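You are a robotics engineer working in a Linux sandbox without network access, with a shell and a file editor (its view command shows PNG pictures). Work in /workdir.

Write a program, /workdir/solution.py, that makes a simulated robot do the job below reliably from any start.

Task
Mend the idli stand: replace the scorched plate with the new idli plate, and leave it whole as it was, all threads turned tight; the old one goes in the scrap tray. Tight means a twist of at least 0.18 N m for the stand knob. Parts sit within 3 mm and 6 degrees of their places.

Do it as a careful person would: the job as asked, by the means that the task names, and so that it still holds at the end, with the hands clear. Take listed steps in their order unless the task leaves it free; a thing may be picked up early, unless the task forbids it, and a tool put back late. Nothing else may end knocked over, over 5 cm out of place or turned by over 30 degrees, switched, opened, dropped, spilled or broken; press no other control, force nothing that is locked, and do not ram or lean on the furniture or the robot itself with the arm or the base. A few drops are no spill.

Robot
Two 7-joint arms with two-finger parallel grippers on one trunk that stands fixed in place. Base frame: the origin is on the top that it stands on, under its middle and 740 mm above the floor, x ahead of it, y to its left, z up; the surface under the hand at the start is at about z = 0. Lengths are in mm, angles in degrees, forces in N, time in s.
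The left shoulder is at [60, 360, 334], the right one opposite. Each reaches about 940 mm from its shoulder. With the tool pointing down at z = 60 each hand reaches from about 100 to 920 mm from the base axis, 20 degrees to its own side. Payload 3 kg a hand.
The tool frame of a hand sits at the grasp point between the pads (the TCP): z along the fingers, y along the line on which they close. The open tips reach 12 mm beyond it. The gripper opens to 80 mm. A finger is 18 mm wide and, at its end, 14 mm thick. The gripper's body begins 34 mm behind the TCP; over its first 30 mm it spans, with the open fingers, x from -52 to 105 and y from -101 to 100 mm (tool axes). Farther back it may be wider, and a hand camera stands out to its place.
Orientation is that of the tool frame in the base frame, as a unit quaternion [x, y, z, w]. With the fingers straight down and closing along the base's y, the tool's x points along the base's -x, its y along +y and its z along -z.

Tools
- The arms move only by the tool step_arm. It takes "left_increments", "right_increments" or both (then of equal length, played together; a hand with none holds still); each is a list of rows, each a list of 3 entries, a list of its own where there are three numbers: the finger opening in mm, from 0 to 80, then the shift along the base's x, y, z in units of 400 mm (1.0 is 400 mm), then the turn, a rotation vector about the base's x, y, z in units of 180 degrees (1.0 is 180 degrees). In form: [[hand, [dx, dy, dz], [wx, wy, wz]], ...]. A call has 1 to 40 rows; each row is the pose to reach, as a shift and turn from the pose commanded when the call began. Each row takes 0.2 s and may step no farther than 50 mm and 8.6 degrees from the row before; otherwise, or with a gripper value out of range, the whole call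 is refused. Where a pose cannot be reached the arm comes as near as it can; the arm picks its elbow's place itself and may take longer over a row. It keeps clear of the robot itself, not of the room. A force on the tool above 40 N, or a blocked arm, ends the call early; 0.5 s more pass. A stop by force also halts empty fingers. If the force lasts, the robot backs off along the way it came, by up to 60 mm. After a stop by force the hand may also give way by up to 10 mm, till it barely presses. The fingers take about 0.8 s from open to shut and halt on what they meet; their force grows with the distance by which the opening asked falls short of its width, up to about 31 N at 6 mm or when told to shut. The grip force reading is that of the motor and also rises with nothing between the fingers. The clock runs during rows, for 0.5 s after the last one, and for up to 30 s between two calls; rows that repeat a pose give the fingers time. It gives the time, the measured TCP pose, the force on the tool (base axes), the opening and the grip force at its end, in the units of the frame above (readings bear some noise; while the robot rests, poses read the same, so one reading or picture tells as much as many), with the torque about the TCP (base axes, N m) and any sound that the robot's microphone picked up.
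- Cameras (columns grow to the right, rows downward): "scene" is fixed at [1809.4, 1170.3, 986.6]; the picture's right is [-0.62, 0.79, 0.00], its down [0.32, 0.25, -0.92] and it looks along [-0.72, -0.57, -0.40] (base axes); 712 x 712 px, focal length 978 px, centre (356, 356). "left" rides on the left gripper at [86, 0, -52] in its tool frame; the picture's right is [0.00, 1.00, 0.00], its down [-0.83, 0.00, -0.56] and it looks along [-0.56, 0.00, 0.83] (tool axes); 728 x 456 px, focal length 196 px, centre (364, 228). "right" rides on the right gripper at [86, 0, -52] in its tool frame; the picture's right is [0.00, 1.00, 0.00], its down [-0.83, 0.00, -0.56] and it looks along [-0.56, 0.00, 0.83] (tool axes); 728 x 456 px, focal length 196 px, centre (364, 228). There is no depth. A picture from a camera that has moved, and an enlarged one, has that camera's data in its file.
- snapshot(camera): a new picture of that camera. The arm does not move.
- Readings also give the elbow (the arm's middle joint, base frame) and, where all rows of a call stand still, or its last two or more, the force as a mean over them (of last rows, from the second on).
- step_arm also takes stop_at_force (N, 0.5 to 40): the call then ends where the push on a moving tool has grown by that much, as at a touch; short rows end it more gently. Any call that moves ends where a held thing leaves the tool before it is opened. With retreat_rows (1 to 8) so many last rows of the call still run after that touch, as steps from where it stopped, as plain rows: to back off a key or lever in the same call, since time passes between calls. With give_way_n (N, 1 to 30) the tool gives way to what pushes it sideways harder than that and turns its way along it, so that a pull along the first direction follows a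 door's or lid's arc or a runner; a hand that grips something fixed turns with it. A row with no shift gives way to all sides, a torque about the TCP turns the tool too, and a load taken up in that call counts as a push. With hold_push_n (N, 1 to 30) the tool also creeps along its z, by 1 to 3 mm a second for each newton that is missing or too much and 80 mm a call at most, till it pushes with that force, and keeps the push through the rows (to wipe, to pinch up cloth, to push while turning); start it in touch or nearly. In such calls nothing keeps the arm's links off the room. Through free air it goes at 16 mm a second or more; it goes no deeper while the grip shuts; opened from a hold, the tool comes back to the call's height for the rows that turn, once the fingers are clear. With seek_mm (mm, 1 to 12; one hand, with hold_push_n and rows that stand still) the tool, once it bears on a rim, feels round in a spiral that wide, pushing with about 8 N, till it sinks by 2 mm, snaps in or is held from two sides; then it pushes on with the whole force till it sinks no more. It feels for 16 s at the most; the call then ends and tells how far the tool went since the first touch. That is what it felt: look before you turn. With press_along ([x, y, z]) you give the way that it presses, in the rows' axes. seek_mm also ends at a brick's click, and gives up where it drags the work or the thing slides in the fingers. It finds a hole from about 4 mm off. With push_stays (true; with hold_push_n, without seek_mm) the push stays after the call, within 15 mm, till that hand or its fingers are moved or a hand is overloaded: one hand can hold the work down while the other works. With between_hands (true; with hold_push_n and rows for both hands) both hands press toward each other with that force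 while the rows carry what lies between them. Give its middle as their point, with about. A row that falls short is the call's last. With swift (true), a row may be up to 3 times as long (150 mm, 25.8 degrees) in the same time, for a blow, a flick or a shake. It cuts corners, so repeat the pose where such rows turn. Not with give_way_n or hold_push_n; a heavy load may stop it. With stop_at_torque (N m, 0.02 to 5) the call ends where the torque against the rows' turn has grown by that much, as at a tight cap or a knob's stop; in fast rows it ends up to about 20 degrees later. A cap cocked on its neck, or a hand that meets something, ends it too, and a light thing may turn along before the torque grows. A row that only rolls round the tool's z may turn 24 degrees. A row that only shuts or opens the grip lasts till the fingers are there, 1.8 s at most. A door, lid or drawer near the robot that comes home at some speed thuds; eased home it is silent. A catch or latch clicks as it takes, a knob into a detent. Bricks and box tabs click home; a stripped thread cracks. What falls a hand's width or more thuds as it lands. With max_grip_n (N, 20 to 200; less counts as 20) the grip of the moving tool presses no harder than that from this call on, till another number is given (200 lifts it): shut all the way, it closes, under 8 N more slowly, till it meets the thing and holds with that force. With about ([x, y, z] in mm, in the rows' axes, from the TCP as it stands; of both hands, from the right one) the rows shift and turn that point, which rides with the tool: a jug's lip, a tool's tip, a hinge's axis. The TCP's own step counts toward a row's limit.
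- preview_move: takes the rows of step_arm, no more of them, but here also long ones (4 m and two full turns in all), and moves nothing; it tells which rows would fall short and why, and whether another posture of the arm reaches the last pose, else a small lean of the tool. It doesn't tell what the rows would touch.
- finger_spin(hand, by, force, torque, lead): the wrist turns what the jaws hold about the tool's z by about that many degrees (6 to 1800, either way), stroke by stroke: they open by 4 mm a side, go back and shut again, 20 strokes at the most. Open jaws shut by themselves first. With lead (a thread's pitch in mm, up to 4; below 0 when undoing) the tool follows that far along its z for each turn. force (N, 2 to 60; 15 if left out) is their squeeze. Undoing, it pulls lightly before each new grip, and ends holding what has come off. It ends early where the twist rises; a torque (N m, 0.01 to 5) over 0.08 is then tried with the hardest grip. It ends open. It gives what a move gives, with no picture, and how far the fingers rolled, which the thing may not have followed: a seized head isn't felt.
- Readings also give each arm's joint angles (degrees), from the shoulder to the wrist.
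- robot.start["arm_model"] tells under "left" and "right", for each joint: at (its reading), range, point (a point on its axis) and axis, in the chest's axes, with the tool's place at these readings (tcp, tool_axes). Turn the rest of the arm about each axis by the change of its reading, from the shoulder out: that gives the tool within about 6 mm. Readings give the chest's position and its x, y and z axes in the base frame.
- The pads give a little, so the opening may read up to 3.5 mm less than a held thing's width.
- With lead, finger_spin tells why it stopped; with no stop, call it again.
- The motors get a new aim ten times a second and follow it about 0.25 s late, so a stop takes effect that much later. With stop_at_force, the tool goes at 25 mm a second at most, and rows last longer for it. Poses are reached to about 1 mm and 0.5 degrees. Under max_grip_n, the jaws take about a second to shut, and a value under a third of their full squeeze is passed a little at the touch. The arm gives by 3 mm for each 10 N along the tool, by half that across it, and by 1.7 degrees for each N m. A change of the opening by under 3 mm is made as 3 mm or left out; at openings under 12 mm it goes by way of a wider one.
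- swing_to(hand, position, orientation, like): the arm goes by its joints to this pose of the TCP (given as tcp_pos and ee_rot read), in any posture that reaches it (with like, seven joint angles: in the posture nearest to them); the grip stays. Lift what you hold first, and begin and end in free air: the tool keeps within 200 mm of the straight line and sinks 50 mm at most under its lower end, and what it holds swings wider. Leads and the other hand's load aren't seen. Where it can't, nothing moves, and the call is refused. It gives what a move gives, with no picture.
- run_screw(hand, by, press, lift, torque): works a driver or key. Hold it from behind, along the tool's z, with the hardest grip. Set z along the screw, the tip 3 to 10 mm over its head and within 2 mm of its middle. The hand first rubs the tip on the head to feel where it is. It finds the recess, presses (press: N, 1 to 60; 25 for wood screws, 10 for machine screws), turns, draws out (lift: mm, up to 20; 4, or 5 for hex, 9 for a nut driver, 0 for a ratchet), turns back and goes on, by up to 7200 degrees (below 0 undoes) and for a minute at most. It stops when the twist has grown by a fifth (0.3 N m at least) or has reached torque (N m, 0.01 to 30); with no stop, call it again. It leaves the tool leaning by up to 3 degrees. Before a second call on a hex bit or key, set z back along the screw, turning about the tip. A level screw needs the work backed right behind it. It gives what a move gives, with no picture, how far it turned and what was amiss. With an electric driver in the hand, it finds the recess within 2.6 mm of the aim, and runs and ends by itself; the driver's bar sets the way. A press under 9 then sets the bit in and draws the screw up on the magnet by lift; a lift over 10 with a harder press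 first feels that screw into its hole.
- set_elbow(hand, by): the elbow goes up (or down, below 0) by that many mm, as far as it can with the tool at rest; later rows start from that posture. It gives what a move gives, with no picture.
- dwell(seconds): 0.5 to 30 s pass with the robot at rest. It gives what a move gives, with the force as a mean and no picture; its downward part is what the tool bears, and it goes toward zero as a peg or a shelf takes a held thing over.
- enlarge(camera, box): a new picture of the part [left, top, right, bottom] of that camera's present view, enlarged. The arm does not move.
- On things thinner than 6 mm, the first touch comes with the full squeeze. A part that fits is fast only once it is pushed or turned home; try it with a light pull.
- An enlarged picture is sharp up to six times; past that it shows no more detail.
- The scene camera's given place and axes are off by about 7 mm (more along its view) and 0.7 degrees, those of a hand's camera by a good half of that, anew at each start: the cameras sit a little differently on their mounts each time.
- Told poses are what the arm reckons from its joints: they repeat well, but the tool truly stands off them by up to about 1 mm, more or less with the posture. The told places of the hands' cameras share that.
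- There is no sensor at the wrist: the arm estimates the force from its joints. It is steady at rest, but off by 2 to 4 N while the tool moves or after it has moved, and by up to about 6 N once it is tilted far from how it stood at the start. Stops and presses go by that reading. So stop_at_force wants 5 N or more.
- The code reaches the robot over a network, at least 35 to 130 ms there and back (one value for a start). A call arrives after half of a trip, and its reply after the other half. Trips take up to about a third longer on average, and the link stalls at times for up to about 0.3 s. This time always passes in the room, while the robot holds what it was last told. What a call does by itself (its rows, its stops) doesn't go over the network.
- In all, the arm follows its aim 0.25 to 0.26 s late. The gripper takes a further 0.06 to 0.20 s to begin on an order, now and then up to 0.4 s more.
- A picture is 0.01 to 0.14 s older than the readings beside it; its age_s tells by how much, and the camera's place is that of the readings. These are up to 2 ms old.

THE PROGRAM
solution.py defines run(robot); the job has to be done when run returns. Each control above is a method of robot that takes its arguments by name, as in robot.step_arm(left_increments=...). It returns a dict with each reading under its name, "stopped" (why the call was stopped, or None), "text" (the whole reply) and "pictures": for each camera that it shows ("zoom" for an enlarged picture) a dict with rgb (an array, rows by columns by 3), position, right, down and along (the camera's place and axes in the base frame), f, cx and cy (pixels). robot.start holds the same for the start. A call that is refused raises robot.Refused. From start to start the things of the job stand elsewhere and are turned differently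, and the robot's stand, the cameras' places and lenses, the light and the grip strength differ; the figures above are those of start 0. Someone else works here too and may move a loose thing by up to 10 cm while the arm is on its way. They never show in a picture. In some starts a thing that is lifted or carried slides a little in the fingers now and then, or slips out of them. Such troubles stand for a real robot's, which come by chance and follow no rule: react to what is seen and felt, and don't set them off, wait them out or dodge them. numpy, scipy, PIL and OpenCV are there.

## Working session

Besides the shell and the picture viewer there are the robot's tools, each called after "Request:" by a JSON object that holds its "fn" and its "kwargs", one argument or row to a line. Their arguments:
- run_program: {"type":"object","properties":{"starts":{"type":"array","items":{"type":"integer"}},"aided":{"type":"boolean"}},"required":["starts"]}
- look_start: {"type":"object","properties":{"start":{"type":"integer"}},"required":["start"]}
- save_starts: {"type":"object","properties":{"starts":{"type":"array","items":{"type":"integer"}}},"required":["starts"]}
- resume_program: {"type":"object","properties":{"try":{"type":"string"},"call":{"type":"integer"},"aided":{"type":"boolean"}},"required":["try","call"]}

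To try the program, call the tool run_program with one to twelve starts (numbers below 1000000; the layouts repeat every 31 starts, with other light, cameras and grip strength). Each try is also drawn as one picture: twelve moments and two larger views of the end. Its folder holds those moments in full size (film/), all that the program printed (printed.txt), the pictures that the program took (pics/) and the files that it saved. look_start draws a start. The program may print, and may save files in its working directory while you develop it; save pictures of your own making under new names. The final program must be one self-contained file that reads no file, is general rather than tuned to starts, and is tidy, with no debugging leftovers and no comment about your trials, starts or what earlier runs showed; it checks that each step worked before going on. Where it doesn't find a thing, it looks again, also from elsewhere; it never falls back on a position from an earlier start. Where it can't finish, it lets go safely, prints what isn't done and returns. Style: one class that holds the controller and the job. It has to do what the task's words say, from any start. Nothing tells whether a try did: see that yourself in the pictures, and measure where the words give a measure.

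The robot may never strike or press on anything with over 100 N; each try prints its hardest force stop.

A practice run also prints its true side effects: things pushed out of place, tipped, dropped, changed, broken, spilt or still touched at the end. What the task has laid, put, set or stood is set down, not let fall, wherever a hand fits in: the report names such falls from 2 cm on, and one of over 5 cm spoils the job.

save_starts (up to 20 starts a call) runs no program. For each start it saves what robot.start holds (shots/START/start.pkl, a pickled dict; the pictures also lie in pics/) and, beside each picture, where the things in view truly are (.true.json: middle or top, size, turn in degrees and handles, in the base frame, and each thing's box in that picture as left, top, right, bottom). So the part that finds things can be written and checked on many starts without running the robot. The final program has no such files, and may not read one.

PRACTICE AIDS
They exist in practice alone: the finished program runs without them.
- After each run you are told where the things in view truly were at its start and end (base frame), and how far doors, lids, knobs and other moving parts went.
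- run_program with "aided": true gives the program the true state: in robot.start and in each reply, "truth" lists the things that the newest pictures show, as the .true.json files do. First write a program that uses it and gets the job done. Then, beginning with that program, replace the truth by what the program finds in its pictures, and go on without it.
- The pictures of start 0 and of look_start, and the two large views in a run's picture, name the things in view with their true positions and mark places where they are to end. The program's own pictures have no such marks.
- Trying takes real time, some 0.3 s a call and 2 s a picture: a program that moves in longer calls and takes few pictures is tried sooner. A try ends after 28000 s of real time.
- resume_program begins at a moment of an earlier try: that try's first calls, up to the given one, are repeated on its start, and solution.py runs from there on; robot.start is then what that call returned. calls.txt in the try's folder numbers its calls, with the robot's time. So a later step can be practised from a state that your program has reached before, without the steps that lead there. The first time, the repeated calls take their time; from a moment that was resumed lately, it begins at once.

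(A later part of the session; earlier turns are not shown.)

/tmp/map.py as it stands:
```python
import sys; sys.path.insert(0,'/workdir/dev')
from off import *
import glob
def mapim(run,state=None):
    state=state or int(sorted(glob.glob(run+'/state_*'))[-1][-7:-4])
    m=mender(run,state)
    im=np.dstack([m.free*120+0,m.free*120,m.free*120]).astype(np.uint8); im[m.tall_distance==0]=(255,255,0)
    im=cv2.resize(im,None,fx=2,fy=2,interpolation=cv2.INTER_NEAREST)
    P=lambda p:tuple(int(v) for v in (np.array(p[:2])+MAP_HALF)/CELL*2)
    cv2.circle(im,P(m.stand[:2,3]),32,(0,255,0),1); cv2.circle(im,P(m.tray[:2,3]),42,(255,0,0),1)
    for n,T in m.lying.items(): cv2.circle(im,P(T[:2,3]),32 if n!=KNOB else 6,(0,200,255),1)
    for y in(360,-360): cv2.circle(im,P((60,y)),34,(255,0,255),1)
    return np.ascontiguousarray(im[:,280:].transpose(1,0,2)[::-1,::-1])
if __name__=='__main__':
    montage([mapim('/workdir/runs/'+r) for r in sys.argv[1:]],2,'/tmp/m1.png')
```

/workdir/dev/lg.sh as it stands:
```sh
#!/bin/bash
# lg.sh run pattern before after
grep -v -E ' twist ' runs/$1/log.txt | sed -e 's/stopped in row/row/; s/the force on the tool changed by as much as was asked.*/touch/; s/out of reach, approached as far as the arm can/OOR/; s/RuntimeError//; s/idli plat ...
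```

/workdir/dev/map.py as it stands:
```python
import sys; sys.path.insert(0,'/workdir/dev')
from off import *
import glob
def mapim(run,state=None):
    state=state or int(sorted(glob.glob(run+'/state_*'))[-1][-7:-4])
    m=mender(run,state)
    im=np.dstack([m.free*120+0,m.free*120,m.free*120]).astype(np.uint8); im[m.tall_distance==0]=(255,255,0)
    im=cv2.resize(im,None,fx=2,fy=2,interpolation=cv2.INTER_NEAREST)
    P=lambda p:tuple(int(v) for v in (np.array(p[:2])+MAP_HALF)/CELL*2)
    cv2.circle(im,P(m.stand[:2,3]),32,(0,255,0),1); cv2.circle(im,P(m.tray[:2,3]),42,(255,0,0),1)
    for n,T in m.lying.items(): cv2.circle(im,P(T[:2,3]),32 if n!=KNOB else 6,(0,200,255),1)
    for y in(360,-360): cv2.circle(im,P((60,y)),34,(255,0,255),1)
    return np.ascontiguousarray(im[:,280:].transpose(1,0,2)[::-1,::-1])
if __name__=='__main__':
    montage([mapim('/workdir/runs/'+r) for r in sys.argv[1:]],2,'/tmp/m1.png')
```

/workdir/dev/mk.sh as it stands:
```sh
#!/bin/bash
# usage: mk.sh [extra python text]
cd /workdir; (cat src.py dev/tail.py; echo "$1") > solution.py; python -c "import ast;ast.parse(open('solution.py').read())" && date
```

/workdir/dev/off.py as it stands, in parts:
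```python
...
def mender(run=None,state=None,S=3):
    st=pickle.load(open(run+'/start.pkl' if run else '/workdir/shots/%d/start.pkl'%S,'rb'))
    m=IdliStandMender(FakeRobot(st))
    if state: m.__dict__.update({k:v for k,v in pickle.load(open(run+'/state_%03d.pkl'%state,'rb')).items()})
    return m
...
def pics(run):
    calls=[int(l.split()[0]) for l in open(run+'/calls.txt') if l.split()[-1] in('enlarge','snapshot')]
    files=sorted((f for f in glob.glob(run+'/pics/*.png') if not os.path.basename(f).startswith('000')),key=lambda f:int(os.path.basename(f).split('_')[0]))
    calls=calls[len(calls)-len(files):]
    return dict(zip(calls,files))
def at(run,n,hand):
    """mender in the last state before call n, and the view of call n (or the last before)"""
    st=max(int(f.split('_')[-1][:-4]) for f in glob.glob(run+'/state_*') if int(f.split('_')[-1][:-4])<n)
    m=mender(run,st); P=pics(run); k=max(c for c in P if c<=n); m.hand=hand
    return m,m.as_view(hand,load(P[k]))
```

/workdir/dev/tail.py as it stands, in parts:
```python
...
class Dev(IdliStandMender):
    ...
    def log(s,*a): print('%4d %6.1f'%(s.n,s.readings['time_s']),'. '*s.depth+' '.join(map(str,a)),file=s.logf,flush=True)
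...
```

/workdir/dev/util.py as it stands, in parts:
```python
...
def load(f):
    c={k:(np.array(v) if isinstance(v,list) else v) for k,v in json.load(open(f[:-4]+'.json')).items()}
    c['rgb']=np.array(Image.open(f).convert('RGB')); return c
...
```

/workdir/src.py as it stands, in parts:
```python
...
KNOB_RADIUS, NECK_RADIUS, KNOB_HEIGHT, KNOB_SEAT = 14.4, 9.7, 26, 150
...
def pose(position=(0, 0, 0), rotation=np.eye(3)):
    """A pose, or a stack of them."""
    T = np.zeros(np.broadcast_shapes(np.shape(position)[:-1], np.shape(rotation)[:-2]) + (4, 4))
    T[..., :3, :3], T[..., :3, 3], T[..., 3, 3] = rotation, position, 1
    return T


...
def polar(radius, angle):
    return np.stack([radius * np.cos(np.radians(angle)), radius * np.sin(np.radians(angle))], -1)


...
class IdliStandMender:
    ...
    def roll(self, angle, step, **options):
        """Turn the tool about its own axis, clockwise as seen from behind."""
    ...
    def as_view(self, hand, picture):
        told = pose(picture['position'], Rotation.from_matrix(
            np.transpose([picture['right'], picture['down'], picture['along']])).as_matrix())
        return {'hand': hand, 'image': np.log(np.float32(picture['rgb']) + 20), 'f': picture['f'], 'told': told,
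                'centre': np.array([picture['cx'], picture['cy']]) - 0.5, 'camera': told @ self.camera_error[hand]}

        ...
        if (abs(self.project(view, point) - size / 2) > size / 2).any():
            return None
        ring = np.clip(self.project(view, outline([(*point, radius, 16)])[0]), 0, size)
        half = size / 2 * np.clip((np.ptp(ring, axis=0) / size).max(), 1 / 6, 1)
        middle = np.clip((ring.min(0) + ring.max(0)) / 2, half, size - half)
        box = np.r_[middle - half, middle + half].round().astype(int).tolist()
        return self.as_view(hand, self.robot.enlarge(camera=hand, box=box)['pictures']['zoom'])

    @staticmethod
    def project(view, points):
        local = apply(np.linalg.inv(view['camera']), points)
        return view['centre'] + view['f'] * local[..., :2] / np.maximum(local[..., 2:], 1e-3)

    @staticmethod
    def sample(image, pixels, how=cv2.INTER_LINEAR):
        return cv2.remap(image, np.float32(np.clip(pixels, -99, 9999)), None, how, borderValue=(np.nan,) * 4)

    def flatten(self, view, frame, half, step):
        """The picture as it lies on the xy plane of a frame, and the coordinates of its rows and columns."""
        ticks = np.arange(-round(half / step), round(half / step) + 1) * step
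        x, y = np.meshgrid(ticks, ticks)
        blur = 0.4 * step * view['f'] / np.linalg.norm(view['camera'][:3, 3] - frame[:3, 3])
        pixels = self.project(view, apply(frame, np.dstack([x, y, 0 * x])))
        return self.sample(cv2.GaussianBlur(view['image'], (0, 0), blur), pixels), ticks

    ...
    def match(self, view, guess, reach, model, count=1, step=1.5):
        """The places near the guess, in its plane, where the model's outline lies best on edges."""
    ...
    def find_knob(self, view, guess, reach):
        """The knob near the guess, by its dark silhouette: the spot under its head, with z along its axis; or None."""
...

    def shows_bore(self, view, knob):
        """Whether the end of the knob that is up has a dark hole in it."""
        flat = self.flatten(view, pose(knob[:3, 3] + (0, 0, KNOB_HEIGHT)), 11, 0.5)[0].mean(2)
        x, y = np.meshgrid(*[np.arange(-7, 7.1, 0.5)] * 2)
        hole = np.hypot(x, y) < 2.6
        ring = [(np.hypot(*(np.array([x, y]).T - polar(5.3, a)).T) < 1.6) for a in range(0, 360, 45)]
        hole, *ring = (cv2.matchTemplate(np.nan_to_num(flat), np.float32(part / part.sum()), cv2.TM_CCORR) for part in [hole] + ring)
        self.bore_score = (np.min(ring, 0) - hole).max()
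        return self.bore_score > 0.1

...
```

```bash
cd /workdir && python - <<'E'
s=open('src.py').read()
i=s.index("    def shows_bore("); j=s.index("    @staticmethod\n    def chroma")
s=s[:i]+'''    def shows_bore(self, view, knob):
        """Whether the end of the knob that is up has a hole in it: a dark spot, with brighter ground all round."""
        flat = self.flatten(view, pose(knob[:3, 3] + (0, 0, KNOB_HEIGHT)), 10, 1)[0].mean(2)
        ground = np.min([np.roll(flat, shift, (0, 1)) for shift in polar(5, np.arange(0, 360, 45)).round().astype(int)], 0)
        self.bore_score = (ground - flat)[5:-5, 5:-5].max()
        return self.bore_score > 0.25

'''+s[j:]
open('src.py','w').write(s)
E
cat > dev/k5.py <<'E'
from off import *
up=[];inv=[]
for r in sorted(glob.glob('runs/024_*'))+['runs/032_start30']:
    for l in open(r+'/log.txt'):
        mm=re.match(r' *(\d+) .*see_lying (\w) knob (\d+) -> <(\S+) (\S+) \S+ \S+ t(\S+)>',l)
        if mm and not('024_start30' in r and int(mm[1])>560) and mm[6]!='90.0':
            c=int(mm[1]); 
            if '032' in r:
                m=mender('runs/024_start30',572); P=pics(r); m.hand='left' if mm[2]=='l' else 'right'; v=m.as_view(m.hand,load(P[max(k for k in P if k<=c)]))
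            else: m,v=at(r,c,'left' if mm[2]=='l' else 'right')
            T=m.find_knob(v,pose((float(mm[4])+5,float(mm[5])-5,0)),30); (inv if '032' in r and c<640 else up).append(m.bore_score)
print(np.sort(up)[-6:].round(2),np.sort(inv).round(2))
E
python dev/k5.py && dev/mk.sh
```

```text
[0.04 0.04 0.04 0.04 0.07 0.07] [0.59 0.68 0.72 0.79 0.9  0.97]
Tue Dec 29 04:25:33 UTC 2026
```

Request:
{"fn": "run_program", "kwargs": {
  "starts": [65,66,74,75,76,78,81,82,83,84,85,90],
  "aided": true
}}

```text
start 65: the program ran to its end; ended at 1313 s after 906 calls; force stops 0; side effects: none; picture: runs/033_start65/film.png
truly, at the start (base frame, mm): idli stand foot middle [369.0, 231.0, 82.0], turned -36.0 degrees; idli plate middle [245.0, 368.0, 21.0], turned -78.0 degrees; idli plate middle [369.0, 232.0, 69.0], turned 24.0 degrees; idli plate middle [369.0, 232.0, 99.0], turned -36.0 degrees; idli plate middle [369.0, 232.0, 129.0], turned 24.0 degrees; stand knob middle [369.0, 231.0, 163.0], turned -36.0 degrees; scorched plate middle [369.0, 231.0, 39.0], turned -36.0 degrees; scrap top [270.0, -13.0, 4.0], turned -89.0 degrees; idli stand leaflet middle [660.0, 242.0, 133.0], turned -86.0 degrees
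truly, at the end (base frame, mm): idli stand foot middle [374.0, 239.0, 82.0], turned -19.0 degrees; idli plate middle [374.0, 239.0, 39.0], turned -17.0 degrees; idli plate middle [375.0, 239.0, 69.0], turned -77.0 degrees; idli plate middle [374.0, 239.0, 99.0], turned -17.0 degrees; idli plate middle [375.0, 240.0, 129.0], turned 43.0 degrees; stand knob middle [170.0, 228.0, 14.0], turned -30.0 degrees; scorched plate middle [271.0, -14.0, 25.0], turned -17.0 degrees; scrap top [270.0, -13.0, 4.0], turned -89.0 degrees
put knob on: the right hand stopped in row 9 (right hand): the held thing left the tool; the commanded pose is now the measured one
right knob: no arm has a clear way to the fallen knob
right knob: no arm has a clear way to the fallen knob
right knob: no arm has a clear way to the fallen knob
right knob: no arm has a clear way to the fallen knob
right knob: no arm has a clear way to the fallen knob
right knob: no arm has a clear way to the fallen knob
right knob: no arm has a clear way to the fallen knob
right knob: no arm has a clear way to the fallen knob
right knob: no arm has a clear way to the fallen knob
right knob: no arm has a clear way to the fallen knob
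Not done: the knob has not been screwed on tight; the work has not been looked over.

start 66: the program ran to its end; ended at 1067 s after 760 calls; force stops 0; side effects: none; picture: runs/033_start66/film.png
truly, at the start (base frame, mm): idli stand foot middle [132.0, -186.0, 82.0], turned -95.0 degrees; idli plate middle [252.0, -2.0, 21.0], turned -107.0 degrees; idli plate middle [132.0, -186.0, 69.0], turned -36.0 degrees; idli plate middle [132.0, -185.0, 99.0], turned -95.0 degrees; idli plate middle [133.0, -186.0, 129.0], turned -35.0 degrees; stand knob middle [132.0, -186.0, 163.0], turned -95.0 degrees; scorched plate middle [132.0, -186.0, 39.0], turned -95.0 degrees; scrap top [311.0, -436.0, 4.0], turned -119.0 degrees; idli stand leaflet middle [648.0, -247.0, 133.0], turned -83.0 degrees; scrap tray middle [311.0, -436.0, 14.0], turned -119.0 degrees
truly, at the end (base frame, mm): idli stand foot middle [136.0, -191.0, 82.0], turned -106.0 degrees; idli plate middle [137.0, -191.0, 39.0], turned -106.0 degrees; idli plate middle [137.0, -191.0, 69.0], turned -46.0 degrees; idli plate middle [137.0, -191.0, 99.0], turned -106.0 degrees; idli plate middle [136.0, -191.0, 129.0], turned -46.0 degrees; stand knob middle [136.0, -191.0, 163.0], turned -52.0 degrees; scorched plate middle [313.0, -437.0, 25.0], turned -118.0 degrees; scrap top [311.0, -437.0, 4.0], turned -119.0 degrees
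restack: the plate 2 is not where it was
Done: the stand is mended, its knob tightened with about 0.38 N m.

start 74: the program ran to its end; ended at 1072 s after 763 calls; force stops 0; side effects: none; picture: runs/033_start74/film.png
truly, at the start (base frame, mm): idli stand foot middle [394.0, 87.0, 82.0], turned -44.0 degrees; idli plate middle [359.0, 315.0, 21.0], turned -98.0 degrees; idli plate middle [394.0, 87.0, 69.0], turned 16.0 degrees; idli plate middle [394.0, 87.0, 99.0], turned -44.0 degrees; idli plate middle [395.0, 88.0, 129.0], turned 16.0 degrees; stand knob middle [394.0, 87.0, 163.0], turned -44.0 degrees; scorched plate middle [394.0, 87.0, 39.0], turned -44.0 degrees; scrap top [386.0, -179.0, 4.0], turned -88.0 degrees; idli stand leaflet middle [648.0, 62.0, 133.0], turned -98.0 degrees; scrap tray middle [386.0, -179.0, 14.0], turned -88.0 degrees
truly, at the end (base frame, mm): idli plate middle [395.0, 85.0, 39.0], turned -53.0 degrees; idli plate middle [395.0, 86.0, 69.0], turned 7.0 degrees; idli plate middle [395.0, 86.0, 99.0], turned -54.0 degrees; idli plate middle [395.0, 86.0, 129.0], turned 126.0 degrees; stand knob middle [395.0, 86.0, 163.0], turned -10.0 degrees; scorched plate middle [387.0, -180.0, 25.0], turned -42.0 degrees; scrap top [386.0, -179.0, 4.0], turned -88.0 degrees
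unstack: the left hand fell short of its goal
Done: the stand is mended, its knob tightened with about 0.36 N m.

start 75: the program ran to its end; ended at 1182 s after 814 calls; force stops 0; side effects: none; picture: runs/033_start75/film.png
truly, at the start (base frame, mm): idli stand foot middle [321.0, 104.0, 82.0], turned -65.0 degrees; idli plate middle [345.0, 268.0, 21.0], turned 29.0 degrees; idli plate middle [321.0, 104.0, 69.0], turned 18.0 degrees; idli plate middle [322.0, 104.0, 99.0], turned -31.0 degrees; idli plate middle [321.0, 104.0, 129.0], turned 29.0 degrees; stand knob middle [321.0, 104.0, 163.0], turned -64.0 degrees; scorched plate middle [322.0, 104.0, 39.0], turned -32.0 degrees; scrap top [301.0, -154.0, 4.0], turned -102.0 degrees; idli stand leaflet middle [659.0, 3.0, 133.0], turned -98.0 degrees; scrap tray middle [301.0, -154.0, 14.0], turned -102.0 degrees
truly, at the end (base frame, mm): idli stand foot middle [319.0, 88.0, 82.0], turned -65.0 degrees; idli plate middle [318.0, 88.0, 39.0], turned -30.0 degrees; idli plate middle [319.0, 88.0, 69.0], turned 29.0 degrees; idli plate middle [319.0, 88.0, 99.0], turned -31.0 degrees; idli plate middle [319.0, 87.0, 129.0], turned 29.0 degrees; stand knob middle [319.0, 88.0, 163.0], turned -28.0 degrees; scorched plate middle [301.0, -154.0, 25.0], turned -15.0 degrees; scrap top [301.0, -154.0, 4.0], turned -102.0 degrees
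shift: the new plate is not where it was
restack: the fingers missed the plate 3
restack: the plate 3 has been moved
Done: the stand is mended, its knob tightened with about 0.39 N m.

start 76: the program ran to its end; ended at 1010 s after 697 calls; force stops 0; side effects: none; picture: runs/033_start76/film.png
truly, at the start (base frame, mm): idli stand foot middle [327.0, 170.0, 82.0], turned -68.0 degrees; idli plate middle [243.0, 323.0, 21.0], turned -89.0 degrees; idli plate middle [327.0, 170.0, 69.0], turned -8.0 degrees; idli plate middle [327.0, 170.0, 99.0], turned -68.0 degrees; idli plate middle [327.0, 170.0, 129.0], turned -8.0 degrees; stand knob middle [327.0, 170.0, 163.0], turned -68.0 degrees; scorched plate middle [327.0, 170.0, 39.0], turned -68.0 degrees; scrap top [330.0, -95.0, 4.0], turned -95.0 degrees; idli stand leaflet middle [608.0, -22.0, 133.0], turned -75.0 degrees; scrap tray middle [330.0, -95.0, 14.0], turned -95.0 degrees
truly, at the end (base frame, mm): idli stand foot middle [333.0, 175.0, 82.0], turned -72.0 degrees; idli plate middle [332.0, 176.0, 39.0], turned 168.0 degrees; idli plate middle [332.0, 176.0, 69.0], turned -12.0 degrees; idli plate middle [332.0, 176.0, 99.0], turned -74.0 degrees; idli plate middle [332.0, 176.0, 129.0], turned -13.0 degrees; stand knob middle [333.0, 175.0, 163.0], turned -126.0 degrees; scorched plate middle [330.0, -95.0, 25.0], turned -59.0 degrees; scrap top [330.0, -95.0, 4.0], turned -95.0 degrees
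Done: the stand is mended, its knob tightened with about 0.37 N m.

start 78: the program ran to its end; ended at 1033 s after 713 calls; force stops 0; side effects: none; picture: runs/033_start78/film.png
truly, at the start (base frame, mm): idli stand foot middle [329.0, 85.0, 82.0], turned -77.0 degrees; idli plate middle [230.0, 220.0, 21.0], turned -83.0 degrees; idli plate middle [329.0, 85.0, 69.0], turned -17.0 degrees; idli plate middle [329.0, 86.0, 99.0], turned -77.0 degrees; idli plate middle [329.0, 86.0, 129.0], turned -17.0 degrees; stand knob middle [329.0, 85.0, 163.0], turned -77.0 degrees; scorched plate middle [329.0, 85.0, 39.0], turned -77.0 degrees; scrap top [353.0, -223.0, 4.0], turned -56.0 degrees; idli stand leaflet middle [575.0, 178.0, 133.0], turned -99.0 degrees
truly, at the end (base frame, mm): idli stand foot middle [334.0, 84.0, 82.0], turned -115.0 degrees; idli plate middle [334.0, 84.0, 39.0], turned 5.0 degrees; idli plate middle [334.0, 84.0, 69.0], turned -55.0 degrees; idli plate middle [333.0, 83.0, 99.0], turned -115.0 degrees; idli plate middle [334.0, 84.0, 129.0], turned -55.0 degrees; stand knob middle [334.0, 84.0, 163.0], turned -94.0 degrees; scorched plate middle [353.0, -223.0, 25.0], turned -104.0 degrees; scrap top [353.0, -223.0, 4.0], turned -56.0 degrees
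Done: the stand is mended, its knob tightened with about 0.51 N m.

start 81: the program ran to its end; ended at 1009 s after 707 calls; force stops 0; side effects: none; picture: runs/033_start81/film.png
truly, at the start (base frame, mm): idli stand foot middle [177.0, 146.0, 82.0], turned -82.0 degrees; idli plate middle [256.0, 401.0, 21.0], turned -107.0 degrees; idli plate middle [177.0, 146.0, 69.0], turned -22.0 degrees; idli plate middle [178.0, 146.0, 99.0], turned -82.0 degrees; idli plate middle [178.0, 146.0, 129.0], turned -22.0 degrees; stand knob middle [177.0, 146.0, 163.0], turned -82.0 degrees; scorched plate middle [177.0, 146.0, 39.0], turned -82.0 degrees; idli stand leaflet middle [593.0, 264.0, 133.0], turned -94.0 degrees
truly, at the end (base frame, mm): idli stand foot middle [183.0, 151.0, 82.0], turned -75.0 degrees; idli plate middle [183.0, 151.0, 39.0], turned 166.0 degrees; idli plate middle [182.0, 151.0, 69.0], turned -14.0 degrees; idli plate middle [183.0, 152.0, 99.0], turned -75.0 degrees; idli plate middle [182.0, 151.0, 129.0], turned -14.0 degrees; stand knob middle [183.0, 151.0, 163.0], turned -36.0 degrees; scorched plate middle [217.0, -109.0, 25.0], turned -61.0 degrees; scrap top [217.0, -109.0, 4.0], turned -59.0 degrees
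Done: the stand is mended, its knob tightened with about 0.40 N m.

start 82: the program ran to its end; ended at 1142 s after 769 calls; force stops 0; side effects: none; picture: runs/033_start82/film.png
truly, at the start (base frame, mm): idli stand foot middle [320.0, 144.0, 82.0], turned -52.0 degrees; idli plate middle [226.0, 248.0, 21.0], turned -75.0 degrees; idli plate middle [320.0, 144.0, 69.0], turned 8.0 degrees; idli plate middle [320.0, 145.0, 99.0], turned -52.0 degrees; idli plate middle [321.0, 145.0, 129.0], turned 8.0 degrees; stand knob middle [320.0, 144.0, 163.0], turned -52.0 degrees; scorched plate middle [320.0, 144.0, 39.0], turned -52.0 degrees; scrap top [299.0, -125.0, 4.0], turned -81.0 degrees; idli stand leaflet middle [629.0, 197.0, 133.0], turned -86.0 degrees; scrap tray middle [299.0, -125.0, 14.0], turned -81.0 degrees
truly, at the end (base frame, mm): idli stand foot middle [327.0, 151.0, 82.0], turned -83.0 degrees; idli plate middle [327.0, 151.0, 39.0], turned -84.0 degrees; idli plate middle [326.0, 151.0, 69.0], turned -24.0 degrees; idli plate middle [326.0, 151.0, 99.0], turned -84.0 degrees; idli plate middle [326.0, 151.0, 129.0], turned -24.0 degrees; stand knob middle [327.0, 151.0, 163.0], turned -57.0 degrees; scorched plate middle [300.0, -126.0, 25.0], turned -44.0 degrees; scrap top [299.0, -125.0, 4.0], turned -81.0 degrees
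restack: the left hand stopped in row 7 (left hand): the held thing left the tool; the commanded pose is now the measured one
Done: the stand is mended, its knob tightened with about 0.34 N m.

start 83: the program ran to its end; ended at 1033 s after 698 calls; force stops 0; side effects: none; picture: runs/033_start83/film.png
truly, at the start (base frame, mm): idli stand foot middle [358.0, 295.0, 82.0], turned -111.0 degrees; idli plate middle [294.0, 444.0, 21.0], turned -85.0 degrees; idli plate middle [359.0, 295.0, 69.0], turned -58.0 degrees; idli plate middle [359.0, 295.0, 99.0], turned -118.0 degrees; idli plate middle [359.0, 295.0, 129.0], turned -58.0 degrees; stand knob middle [358.0, 295.0, 163.0], turned -112.0 degrees; scorched plate middle [359.0, 294.0, 39.0], turned -126.0 degrees; scrap top [304.0, 5.0, 4.0], turned -68.0 degrees; idli stand leaflet middle [622.0, 175.0, 133.0], turned -100.0 degrees
truly, at the end (base frame, mm): idli stand foot middle [361.0, 294.0, 82.0], turned -120.0 degrees; idli plate middle [360.0, 294.0, 39.0], turned -127.0 degrees; idli plate middle [360.0, 294.0, 69.0], turned -67.0 degrees; idli plate middle [360.0, 294.0, 99.0], turned -127.0 degrees; idli plate middle [360.0, 294.0, 129.0], turned -67.0 degrees; stand knob middle [361.0, 294.0, 163.0], turned -79.0 degrees; scorched plate middle [305.0, 6.0, 25.0], turned -120.0 degrees; scrap top [304.0, 5.0, 4.0], turned -68.0 degrees
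Done: the stand is mended, its knob tightened with about 0.40 N m.

start 84: the program ran to its end; ended at 1065 s after 709 calls; force stops 0; side effects: none; picture: runs/033_start84/film.png
truly, at the start (base frame, mm): idli stand foot middle [391.0, 388.0, 82.0], turned -61.0 degrees; idli plate middle [260.0, 457.0, 21.0], turned -78.0 degrees; idli plate middle [391.0, 388.0, 69.0], turned -1.0 degrees; idli plate middle [391.0, 389.0, 99.0], turned -61.0 degrees; idli plate middle [391.0, 389.0, 129.0], turned -1.0 degrees; stand knob middle [391.0, 388.0, 163.0], turned -61.0 degrees; scorched plate middle [391.0, 388.0, 39.0], turned -61.0 degrees; scrap top [344.0, -3.0, 4.0], turned -93.0 degrees; idli stand leaflet middle [656.0, 236.0, 133.0], turned -82.0 degrees; scrap tray middle [344.0, -3.0, 14.0], turned -93.0 degrees
truly, at the end (base frame, mm): idli stand foot middle [401.0, 391.0, 82.0], turned -44.0 degrees; idli plate middle [401.0, 391.0, 39.0], turned -44.0 degrees; idli plate middle [401.0, 391.0, 69.0], turned 16.0 degrees; idli plate middle [402.0, 391.0, 99.0], turned -44.0 degrees; idli plate middle [402.0, 390.0, 129.0], turned 16.0 degrees; stand knob middle [401.0, 391.0, 163.0], turned -18.0 degrees; scorched plate middle [345.0, -3.0, 25.0], turned -44.0 degrees; scrap top [344.0, -2.0, 4.0], turned -93.0 degrees
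Done: the stand is mended, its knob tightened with about 0.39 N m.

start 85: the program ran to its end; ended at 1027 s after 707 calls; force stops 0; side effects: none; picture: runs/033_start85/film.png
truly, at the start (base frame, mm): idli plate middle [292.0, 335.0, 21.0], turned -70.0 degrees; idli plate middle [363.0, 197.0, 69.0], turned 19.0 degrees; idli plate middle [363.0, 198.0, 99.0], turned -41.0 degrees; idli plate middle [363.0, 198.0, 129.0], turned 19.0 degrees; stand knob middle [363.0, 197.0, 163.0], turned -41.0 degrees; scorched plate middle [363.0, 197.0, 39.0], turned -41.0 degrees; scrap top [377.0, -65.0, 4.0], turned -107.0 degrees; idli stand leaflet middle [666.0, 215.0, 133.0], turned -95.0 degrees; scrap tray middle [377.0, -65.0, 14.0], turned -107.0 degrees
truly, at the end (base frame, mm): idli stand foot middle [369.0, 197.0, 82.0], turned -51.0 degrees; idli plate middle [368.0, 197.0, 39.0], turned -51.0 degrees; idli plate middle [369.0, 196.0, 69.0], turned 9.0 degrees; idli plate middle [369.0, 197.0, 99.0], turned -51.0 degrees; idli plate middle [368.0, 196.0, 129.0], turned 9.0 degrees; stand knob middle [369.0, 197.0, 163.0], turned -12.0 degrees; scorched plate middle [377.0, -66.0, 25.0], turned -34.0 degrees; scrap top [377.0, -65.0, 4.0], turned -107.0 degrees
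Done: the stand is mended, its knob tightened with about 0.32 N m.

start 90: the program ran to its end; ended at 531 s after 380 calls; force stops 0; side effects: none; picture: runs/033_start90/film.png
truly, at the start (base frame, mm): idli stand foot middle [312.0, 192.0, 82.0], turned -65.0 degrees; idli plate middle [268.0, 308.0, 28.0], turned -106.0 degrees; idli plate middle [311.0, 192.0, 69.0], turned -5.0 degrees; idli plate middle [311.0, 192.0, 99.0], turned -65.0 degrees; idli plate middle [311.0, 192.0, 129.0], turned -5.0 degrees; stand knob middle [312.0, 192.0, 163.0], turned -65.0 degrees; scorched plate middle [311.0, 192.0, 39.0], turned -65.0 degrees; scrap top [311.0, -195.0, 4.0], turned -79.0 degrees; idli stand leaflet middle [540.0, 167.0, 133.0], turned -94.0 degrees
truly, at the end (base frame, mm): idli stand foot middle [309.0, 195.0, 82.0], turned -64.0 degrees; idli plate middle [264.0, 309.0, 22.0], turned -106.0 degrees; idli plate middle [309.0, 195.0, 70.0], turned -8.0 degrees; idli plate middle [395.0, 535.0, 21.0], turned -1.0 degrees; idli plate middle [186.0, 534.0, 21.0], turned 76.0 degrees; stand knob middle [220.0, 46.0, 13.0], turned 26.0 degrees; scorched plate middle [309.0, 195.0, 40.0], turned -68.0 degrees; scrap top [311.0, -195.0, 4.0], turned -79.0 degrees
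unstack: no arm has a clear way to a bare spot
unstack: no arm has a clear way to a bare spot
unstack: no arm has a clear way to a bare spot
unstack: no arm has a clear way to a bare spot
unstack: no arm has a clear way to a bare spot
unstack: no arm has a clear way to a bare spot
unstack: no arm has a clear way to a bare spot
unstack: no arm has a clear way to a bare spot
unstack: no arm has a clear way to a bare spot
unstack: no arm has a clear way to a bare spot
unstack: no arm has a clear way to a bare spot
Not done: the scorched plate is not in the scrap tray; the new plate is not on the stand; the stand lacks plates; the knob has not been screwed on tight; the work has not been looked over.
```

```bash
cd /workdir; dev/lg.sh 033_start65 ' ! ' 6 22 200 | sed 's/TRUTH.*knob/TRUTH knob/'; echo; dev/lg.sh 033_start74 ' ! ' 10 3; echo; dev/lg.sh 033_start75 ' ! restack' 12 26 | sed 's/TRUTH foot/T/'; python dev/map.py 033_start90 033_start65
```

```text
 529  816.1 . set_out r -> (<149.6 185.4 17.0 y135.0 t180.0>,<374.1 240.1 167.0 y135.0 t180.0>) [ 64  29  -2  95   1  56 -73]
 530  816.1 . see_r -> 4 <374.7 240.0 108.2 y72.4 t0.3> False q0.77
 533  820.3 . see_lying r knob 110 -> <150.2 185.8 0.0 y-0.0 t0.0> k0.65 b-0.14
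 536  823.2 . see_lying r knob 20 -> <150.2 185.2 0.0 y-0.0 t0.0> k0.76 b-0.12
 545  834.7 . close_on r knob (23,33) -> None <150.1 185.3 17.1 y135.3 t179.7> 29.7 44.9
 546  834.7 . STOP step_arm right [150.1, 185.1, 125.5] F [-1.7, -0.2, -1.2] M [-0.1, -0.12, -0.05] w 0.0 row 9 (right hand): the held thing left the tool; the commanded pose is now the measured one {
 546  837.0 . ! put_knob_on ('the right hand row 9 (right hand): the held thing left the tool; the commanded pose is now the measured one') at ['put_knob_on', 'fetch_knob', 'lift', 'move'] <150.1 185.
 546  837.0 > recover
 555  848.8 . see_r -> 4 <373.8 240.9 109.1 y72.6 t1.0> False q0.66
 555  848.8 . > search_knob
 565  869.0 TRUTH knob [170, 228, 14] y-30 t90 | ched plate [2
 565  869.0 > right_knob
 565  869.0 . set_out l -> None [ 54 -40   0 146  -3 107  -5]
 570  886.5 . PREVIEW right hand would fall short: row 15, 16, 17 (row 15: the arm would meet the other arm; short by 33.0 mm and 8.0 degrees; another posture of the arm reaches the last pose)
 572  891.6 . PREVIEW right hand would fall short: row 15, 16, 17 (row 15: the arm would meet the other arm; short by 18.0 mm and 4.0 degrees; another posture of the arm reaches the last pose)
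 574  893.7 . PREVIEW right hand would fall short: row 15, 16, 17 (row 15: the arm would meet the other arm; short by 18.0 mm and 4.0 degrees; another posture of the arm reaches the last pose)
 576  895.5 . PREVIEW right hand would fall short: row 15, 16, 17 (row 15: the arm would meet the other arm; short by 20.0 mm and 3.0 degrees; another posture of the arm reaches the last pose)
 578  897.6 . PREVIEW right hand would fall short: row 15, 16, 17 (row 15: the arm would meet the other arm; short by 19.0 mm and 3.0 degrees; another posture of the arm reaches the last pose)
 580  899.1 . PREVIEW right hand would fall short: row 15, 16, 17 (row 15: the arm would meet the other arm; short by 19.0 mm and 2.0 degrees; another posture of the arm reaches the last pose)
 582  900.9 . PREVIEW right hand would fall short: row 15, 16, 17 (row 15: the arm would meet the other arm; short by 20.0 mm and 3.0 degrees; another posture of the arm reaches the last pose)
 584  903.1 . PREVIEW right hand would fall short: row 15, 16, 17 (row 15: the arm would meet the other arm; short by 20.0 mm and 2.0 degrees; another posture of the arm reaches the last pose)
 586  905.8 . PREVIEW right hand would fall short: row 15, 16, 17 (row 15: the arm would meet the other arm; short by 17.0 mm and 4.0 degrees; no clear posture reaches the last pose from here; it does
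 588  907.2 . PREVIEW right hand would fall short: row 14, 15, 16, 17 (row 14: the arm would meet the other arm; short by 22.0 mm and 6.0 degrees; no clear posture reaches the last pose from here; it 
 590  912.4 . PREVIEW right hand would fall short: row 14, 15, 16, 17 (row 14: the arm would meet the other arm; short by 26.0 mm and 7.0 degrees; no clear posture reaches the last pose from here; it 
 592  915.4 . PREVIEW right hand would fall short: row 15, 16, 17 (row 15: the arm would meet the other arm; short by 5.0 mm and 1.0 degrees; no clear posture reaches the last pose from here; it does 
 594  918.5 . PREVIEW right hand would fall short: row 14, 15, 16, 17 (row 14: the arm would meet the other arm; short by 21.0 mm and 5.0 degrees; no clear posture reaches the last pose from here; it 
 594  918.5 . set_out r -> None [  99    4  -55  108    4   70 -108]
 594  918.5 . ! right_knob ('no arm has a clear way to the fallen knob') at ['right_knob'] <464.7 45.3 380.3 y150.0 t179.8> 79.9
 594  918.5 > recover

 210  322.3 . STOP step_arm left [500.0, 395.6, 17.1] F [1.9, -0.5, 1.0] M [-0.08, 0.12, 0.04] w 30.0 row 10 (left hand): touch
 215  329.8 . see_lying l knob 40 -> <500.0 395.0 0.0 y-0.0 t0.0> k0.74 b0.05
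 216  329.8 TRUTH foot [396, 87, 82] y-42 t0 | p [359, 315, 21] y-98 t0 | p [396, 87, 69] y18 t0 | p [396, 87, 99] y-42 t0 | p [396, 87, 129] y18 t0 | knob [500, 395, 13] y47 t0 | ched plate [396, 87, 39] y-42 t0
 216  329.8 > unstack
 222  340.8 . set_out l -> (<396.8 87.3 150.0 y-90.0 t138.0>,<185.0 -25.0 38.2 y-60.0 t138.0>) [ 53  10  16 123   4  89   8]
 226  344.4 . see_l -> 4 <396.8 87.0 108.4 y48.1 t0.2> False q0.77
 235  354.9 . grip_top l -> None <396.7 85.6 146.6 y-90.0 t138.1> 21.6 43.4
 238  360.1 . see_held l -> <-24.4 0.3 29.6 y-146.2 t138.0> q0.61 <397.7 86.9 181.9 y48.1 t0.2>
 241  364.7 . see_held l -> <-24.5 0.0 29.8 y111.7 t137.8> q0.57 <184.3 -24.7 180.9 y-167.0 t0.1>
 243  370.1 . EXTRA {'left hand OOR': "row 3 (row 3: the arm would meet the robot's body; short by 6.0 mm and 0.0 degrees)"}
 243  371.2 . ! unstack ('the left hand fell short of its goal') at ['unstack', 'lay_plate', 'set_down', 'lower', 'move'] <183.1 -24.7 64.7 y-174.2 t137.9> 21.3
 243  371.2 > recover
 245  376.2 . STOP step_arm left [185.2, -24.8, 38.6] F [2.1, -1.3, 0.8] M [0.22, 0.12, 0.15] w 21.1 row 9 (left hand): touch
 254  389.1 . see_l -> 3 <396.9 87.0 77.9 y108.1 t0.6> False q0.53

 467  726.6 . close_on l plate 2 (19,24) -> None <432.8 570.8 38.4 y30.1 t138.2> 20.0 32.6
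 471  731.8 . see_held l -> <-24.0 -0.2 29.9 y-23.5 t138.1> q0.67 <430.9 569.3 181.9 y60.4 t0.1>
 474  740.5 . see_held l -> <-24.0 -0.2 30.4 y-23.4 t138.1> q0.68 <317.6 85.5 181.3 y70.9 t0.0>
 482  750.0 . thread l <318.7 87.2 86.6 y41.0 t138.1> 104 -> None <318.9 87.8 181.5 y41.0 t137.9> 20.0 32.5
 484  754.5 . STOP step_arm left [319.6, 88.0, 86.1] F [0.6, -0.2, -1.0] M [-0.09, 0.21, -0.01] w 20.0 row 6 (left hand): touch
 489  760.8 . see_l -> 2 <317.9 86.3 47.9 y71.1 t0.2> False q0.91
 490  760.8 T [317, 86, 82] y-54 t0 | p [317, 86, 39] y-18 t0 | p [317, 86, 69] y41 t0 | p [395, -375, 21] y-18 t0 | p [290, 430, 21] y42 t0 | knob [185, 221, 13] y25 t0 | ched plate [301, -154, 25] y-15 t0
 490  760.8 > restack
 496  767.7 . set_out l -> (<395.9 -375.0 42.1 y45.0 t138.0>,<317.8 86.3 123.0 y43.6 t138.0>) [ 21 -11  10 152  48  64  42]
 497  767.7 . see_l -> 2 <317.9 86.2 47.9 y71.1 t0.0> False q0.94
 499  772.3 . see_lying l plate 3 110 -> <395.9 -374.9 0.7 y12.6 t0.1> q0.73
 502  775.4 . see_lying l plate 3 20 -> <395.7 -374.8 -0.0 y12.5 t0.0> q0.88
 510  784.7 . ! restack ('the fingers missed the plate 3') at ['restack', 'fetch_from_table', 'close_on'] <396.6 -373.1 37.8 y45.1 t137.9> 0.0
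 510  784.7 > recover
 519  796.7 . see_l -> 2 <318.2 86.3 48.5 y71.2 t0.4> False q0.67
 520  796.7 T [317, 86, 82] y-54 t0 | p [317, 86, 39] y-18 t0 | p [317, 86, 69] y41 t0 | p [308, -355, 21] y-18 t0 | p [290, 430, 21] y42 t0 | knob [185, 221, 13] y25 t0 | ched plate [301, -154, 25] y-15 t0
 520  796.7 > restack
 524  802.6 . set_out l -> (<395.7 -374.8 42.0 y45.0 t138.0>,<318.1 86.3 123.0 y43.8 t138.0>) [ 21 -11   9 151  48  64  43]
 525  802.6 . see_l -> 2 <317.7 86.0 47.9 y71.1 t0.0> False q0.91
 527  807.5 . see_lying l plate 3 110 -> <309.4 -355.4 0.8 y11.9 t0.3> q0.57
 527  807.5 . ! restack ('the plate 3 has been moved') at ['restack', 'fetch_from_table', 'check_lying'] <395.5 -375.1 219.1 y44.8 t138.2> 79.8
 527  807.5 > recover
 536  817.6 . see_l -> 2 <317.9 86.3 48.3 y71.2 t0.6> False q0.71
 537  817.6 T [317, 86, 82] y-54 t0 | p [317, 86, 39] y-18 t0 | p [317, 86, 69] y41 t0 | p [308, -355, 21] y-18 t0 | p [290, 430, 21] y42 t0 | knob [185, 221, 13] y25 t0 | ched plate [301, -154, 25] y-15 t0
 537  817.6 > restack
 541  823.1 . set_out l -> (<309.2 -355.2 42.8 y15.0 t138.0>,<317.8 86.2 123.0 y14.3 t138.0>) [ 31  -2   2 140  30  76  30]
 542  823.1 . see_l -> 2 <317.9 86.1 47.9 y71.1 t0.1> False q0.94
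 544  828.0 . see_lying l plate 3 110 -> <308.7 -354.8 0.9 y12.1 t0.5> q0.70
 547  831.0 . see_lying l plate 3 20 -> <308.9 -354.9 0.3 y12.1 t0.1> q0.84
 555  840.4 . close_on l plate 3 (19,24) -> None <310.5 -354.2 38.3 y15.0 t138.2> 21.3 33.0
 559  845.5 . see_held l -> <-24.3 -0.1 29.7 y2.1 t138.2> q0.63 <308.6 -354.7 181.6 y12.1 t0.1>
 562  853.0 . see_held l -> <-24.3 -0.4 29.5 y2.3 t138.2> q0.63 <317.7 85.9 181.4 y11.3 t0.2>
 570  862.4 . thread l <319.3 86.9 116.2 y14.3 t138.2> 74 -> None <319.2 86.7 181.4 y14.2 t138.0> 21.3 32.7
 572  865.4 . STOP step_arm left [319.6, 86.0, 116.4] F [0.6, -0.2, -1.2] M [-0.15, 0.16, 0.09] w 21.3 row 6 (left hand): touch
 577  871.6 . see_l -> 3 <317.7 85.6 78.0 y11.2 t0.1> False q0.87
 578  871.6 T [317, 86, 82] y-54 t0 | p [317, 86, 39] y-18 t0 | p [317, 86, 69] y41 t0 | p [317, 86, 99] y-19 t0 | p [290, 430, 21] y42 t0 | knob [185, 221, 13] y25 t0 | ched plate [301, -154, 25] y-15 t0
 578  871.6 > restack
 584  878.5 . set_out l -> (<290.4 429.9 42.0 y30.0 t138.0>,<317.7 85.7 153.0 y29.1 t138.0>) [ 37  -7  -6 146  38  69  38]
 585  878.5 . see_l -> 3 <317.7 85.3 77.8 y11.2 t0.1> False q0.86
```

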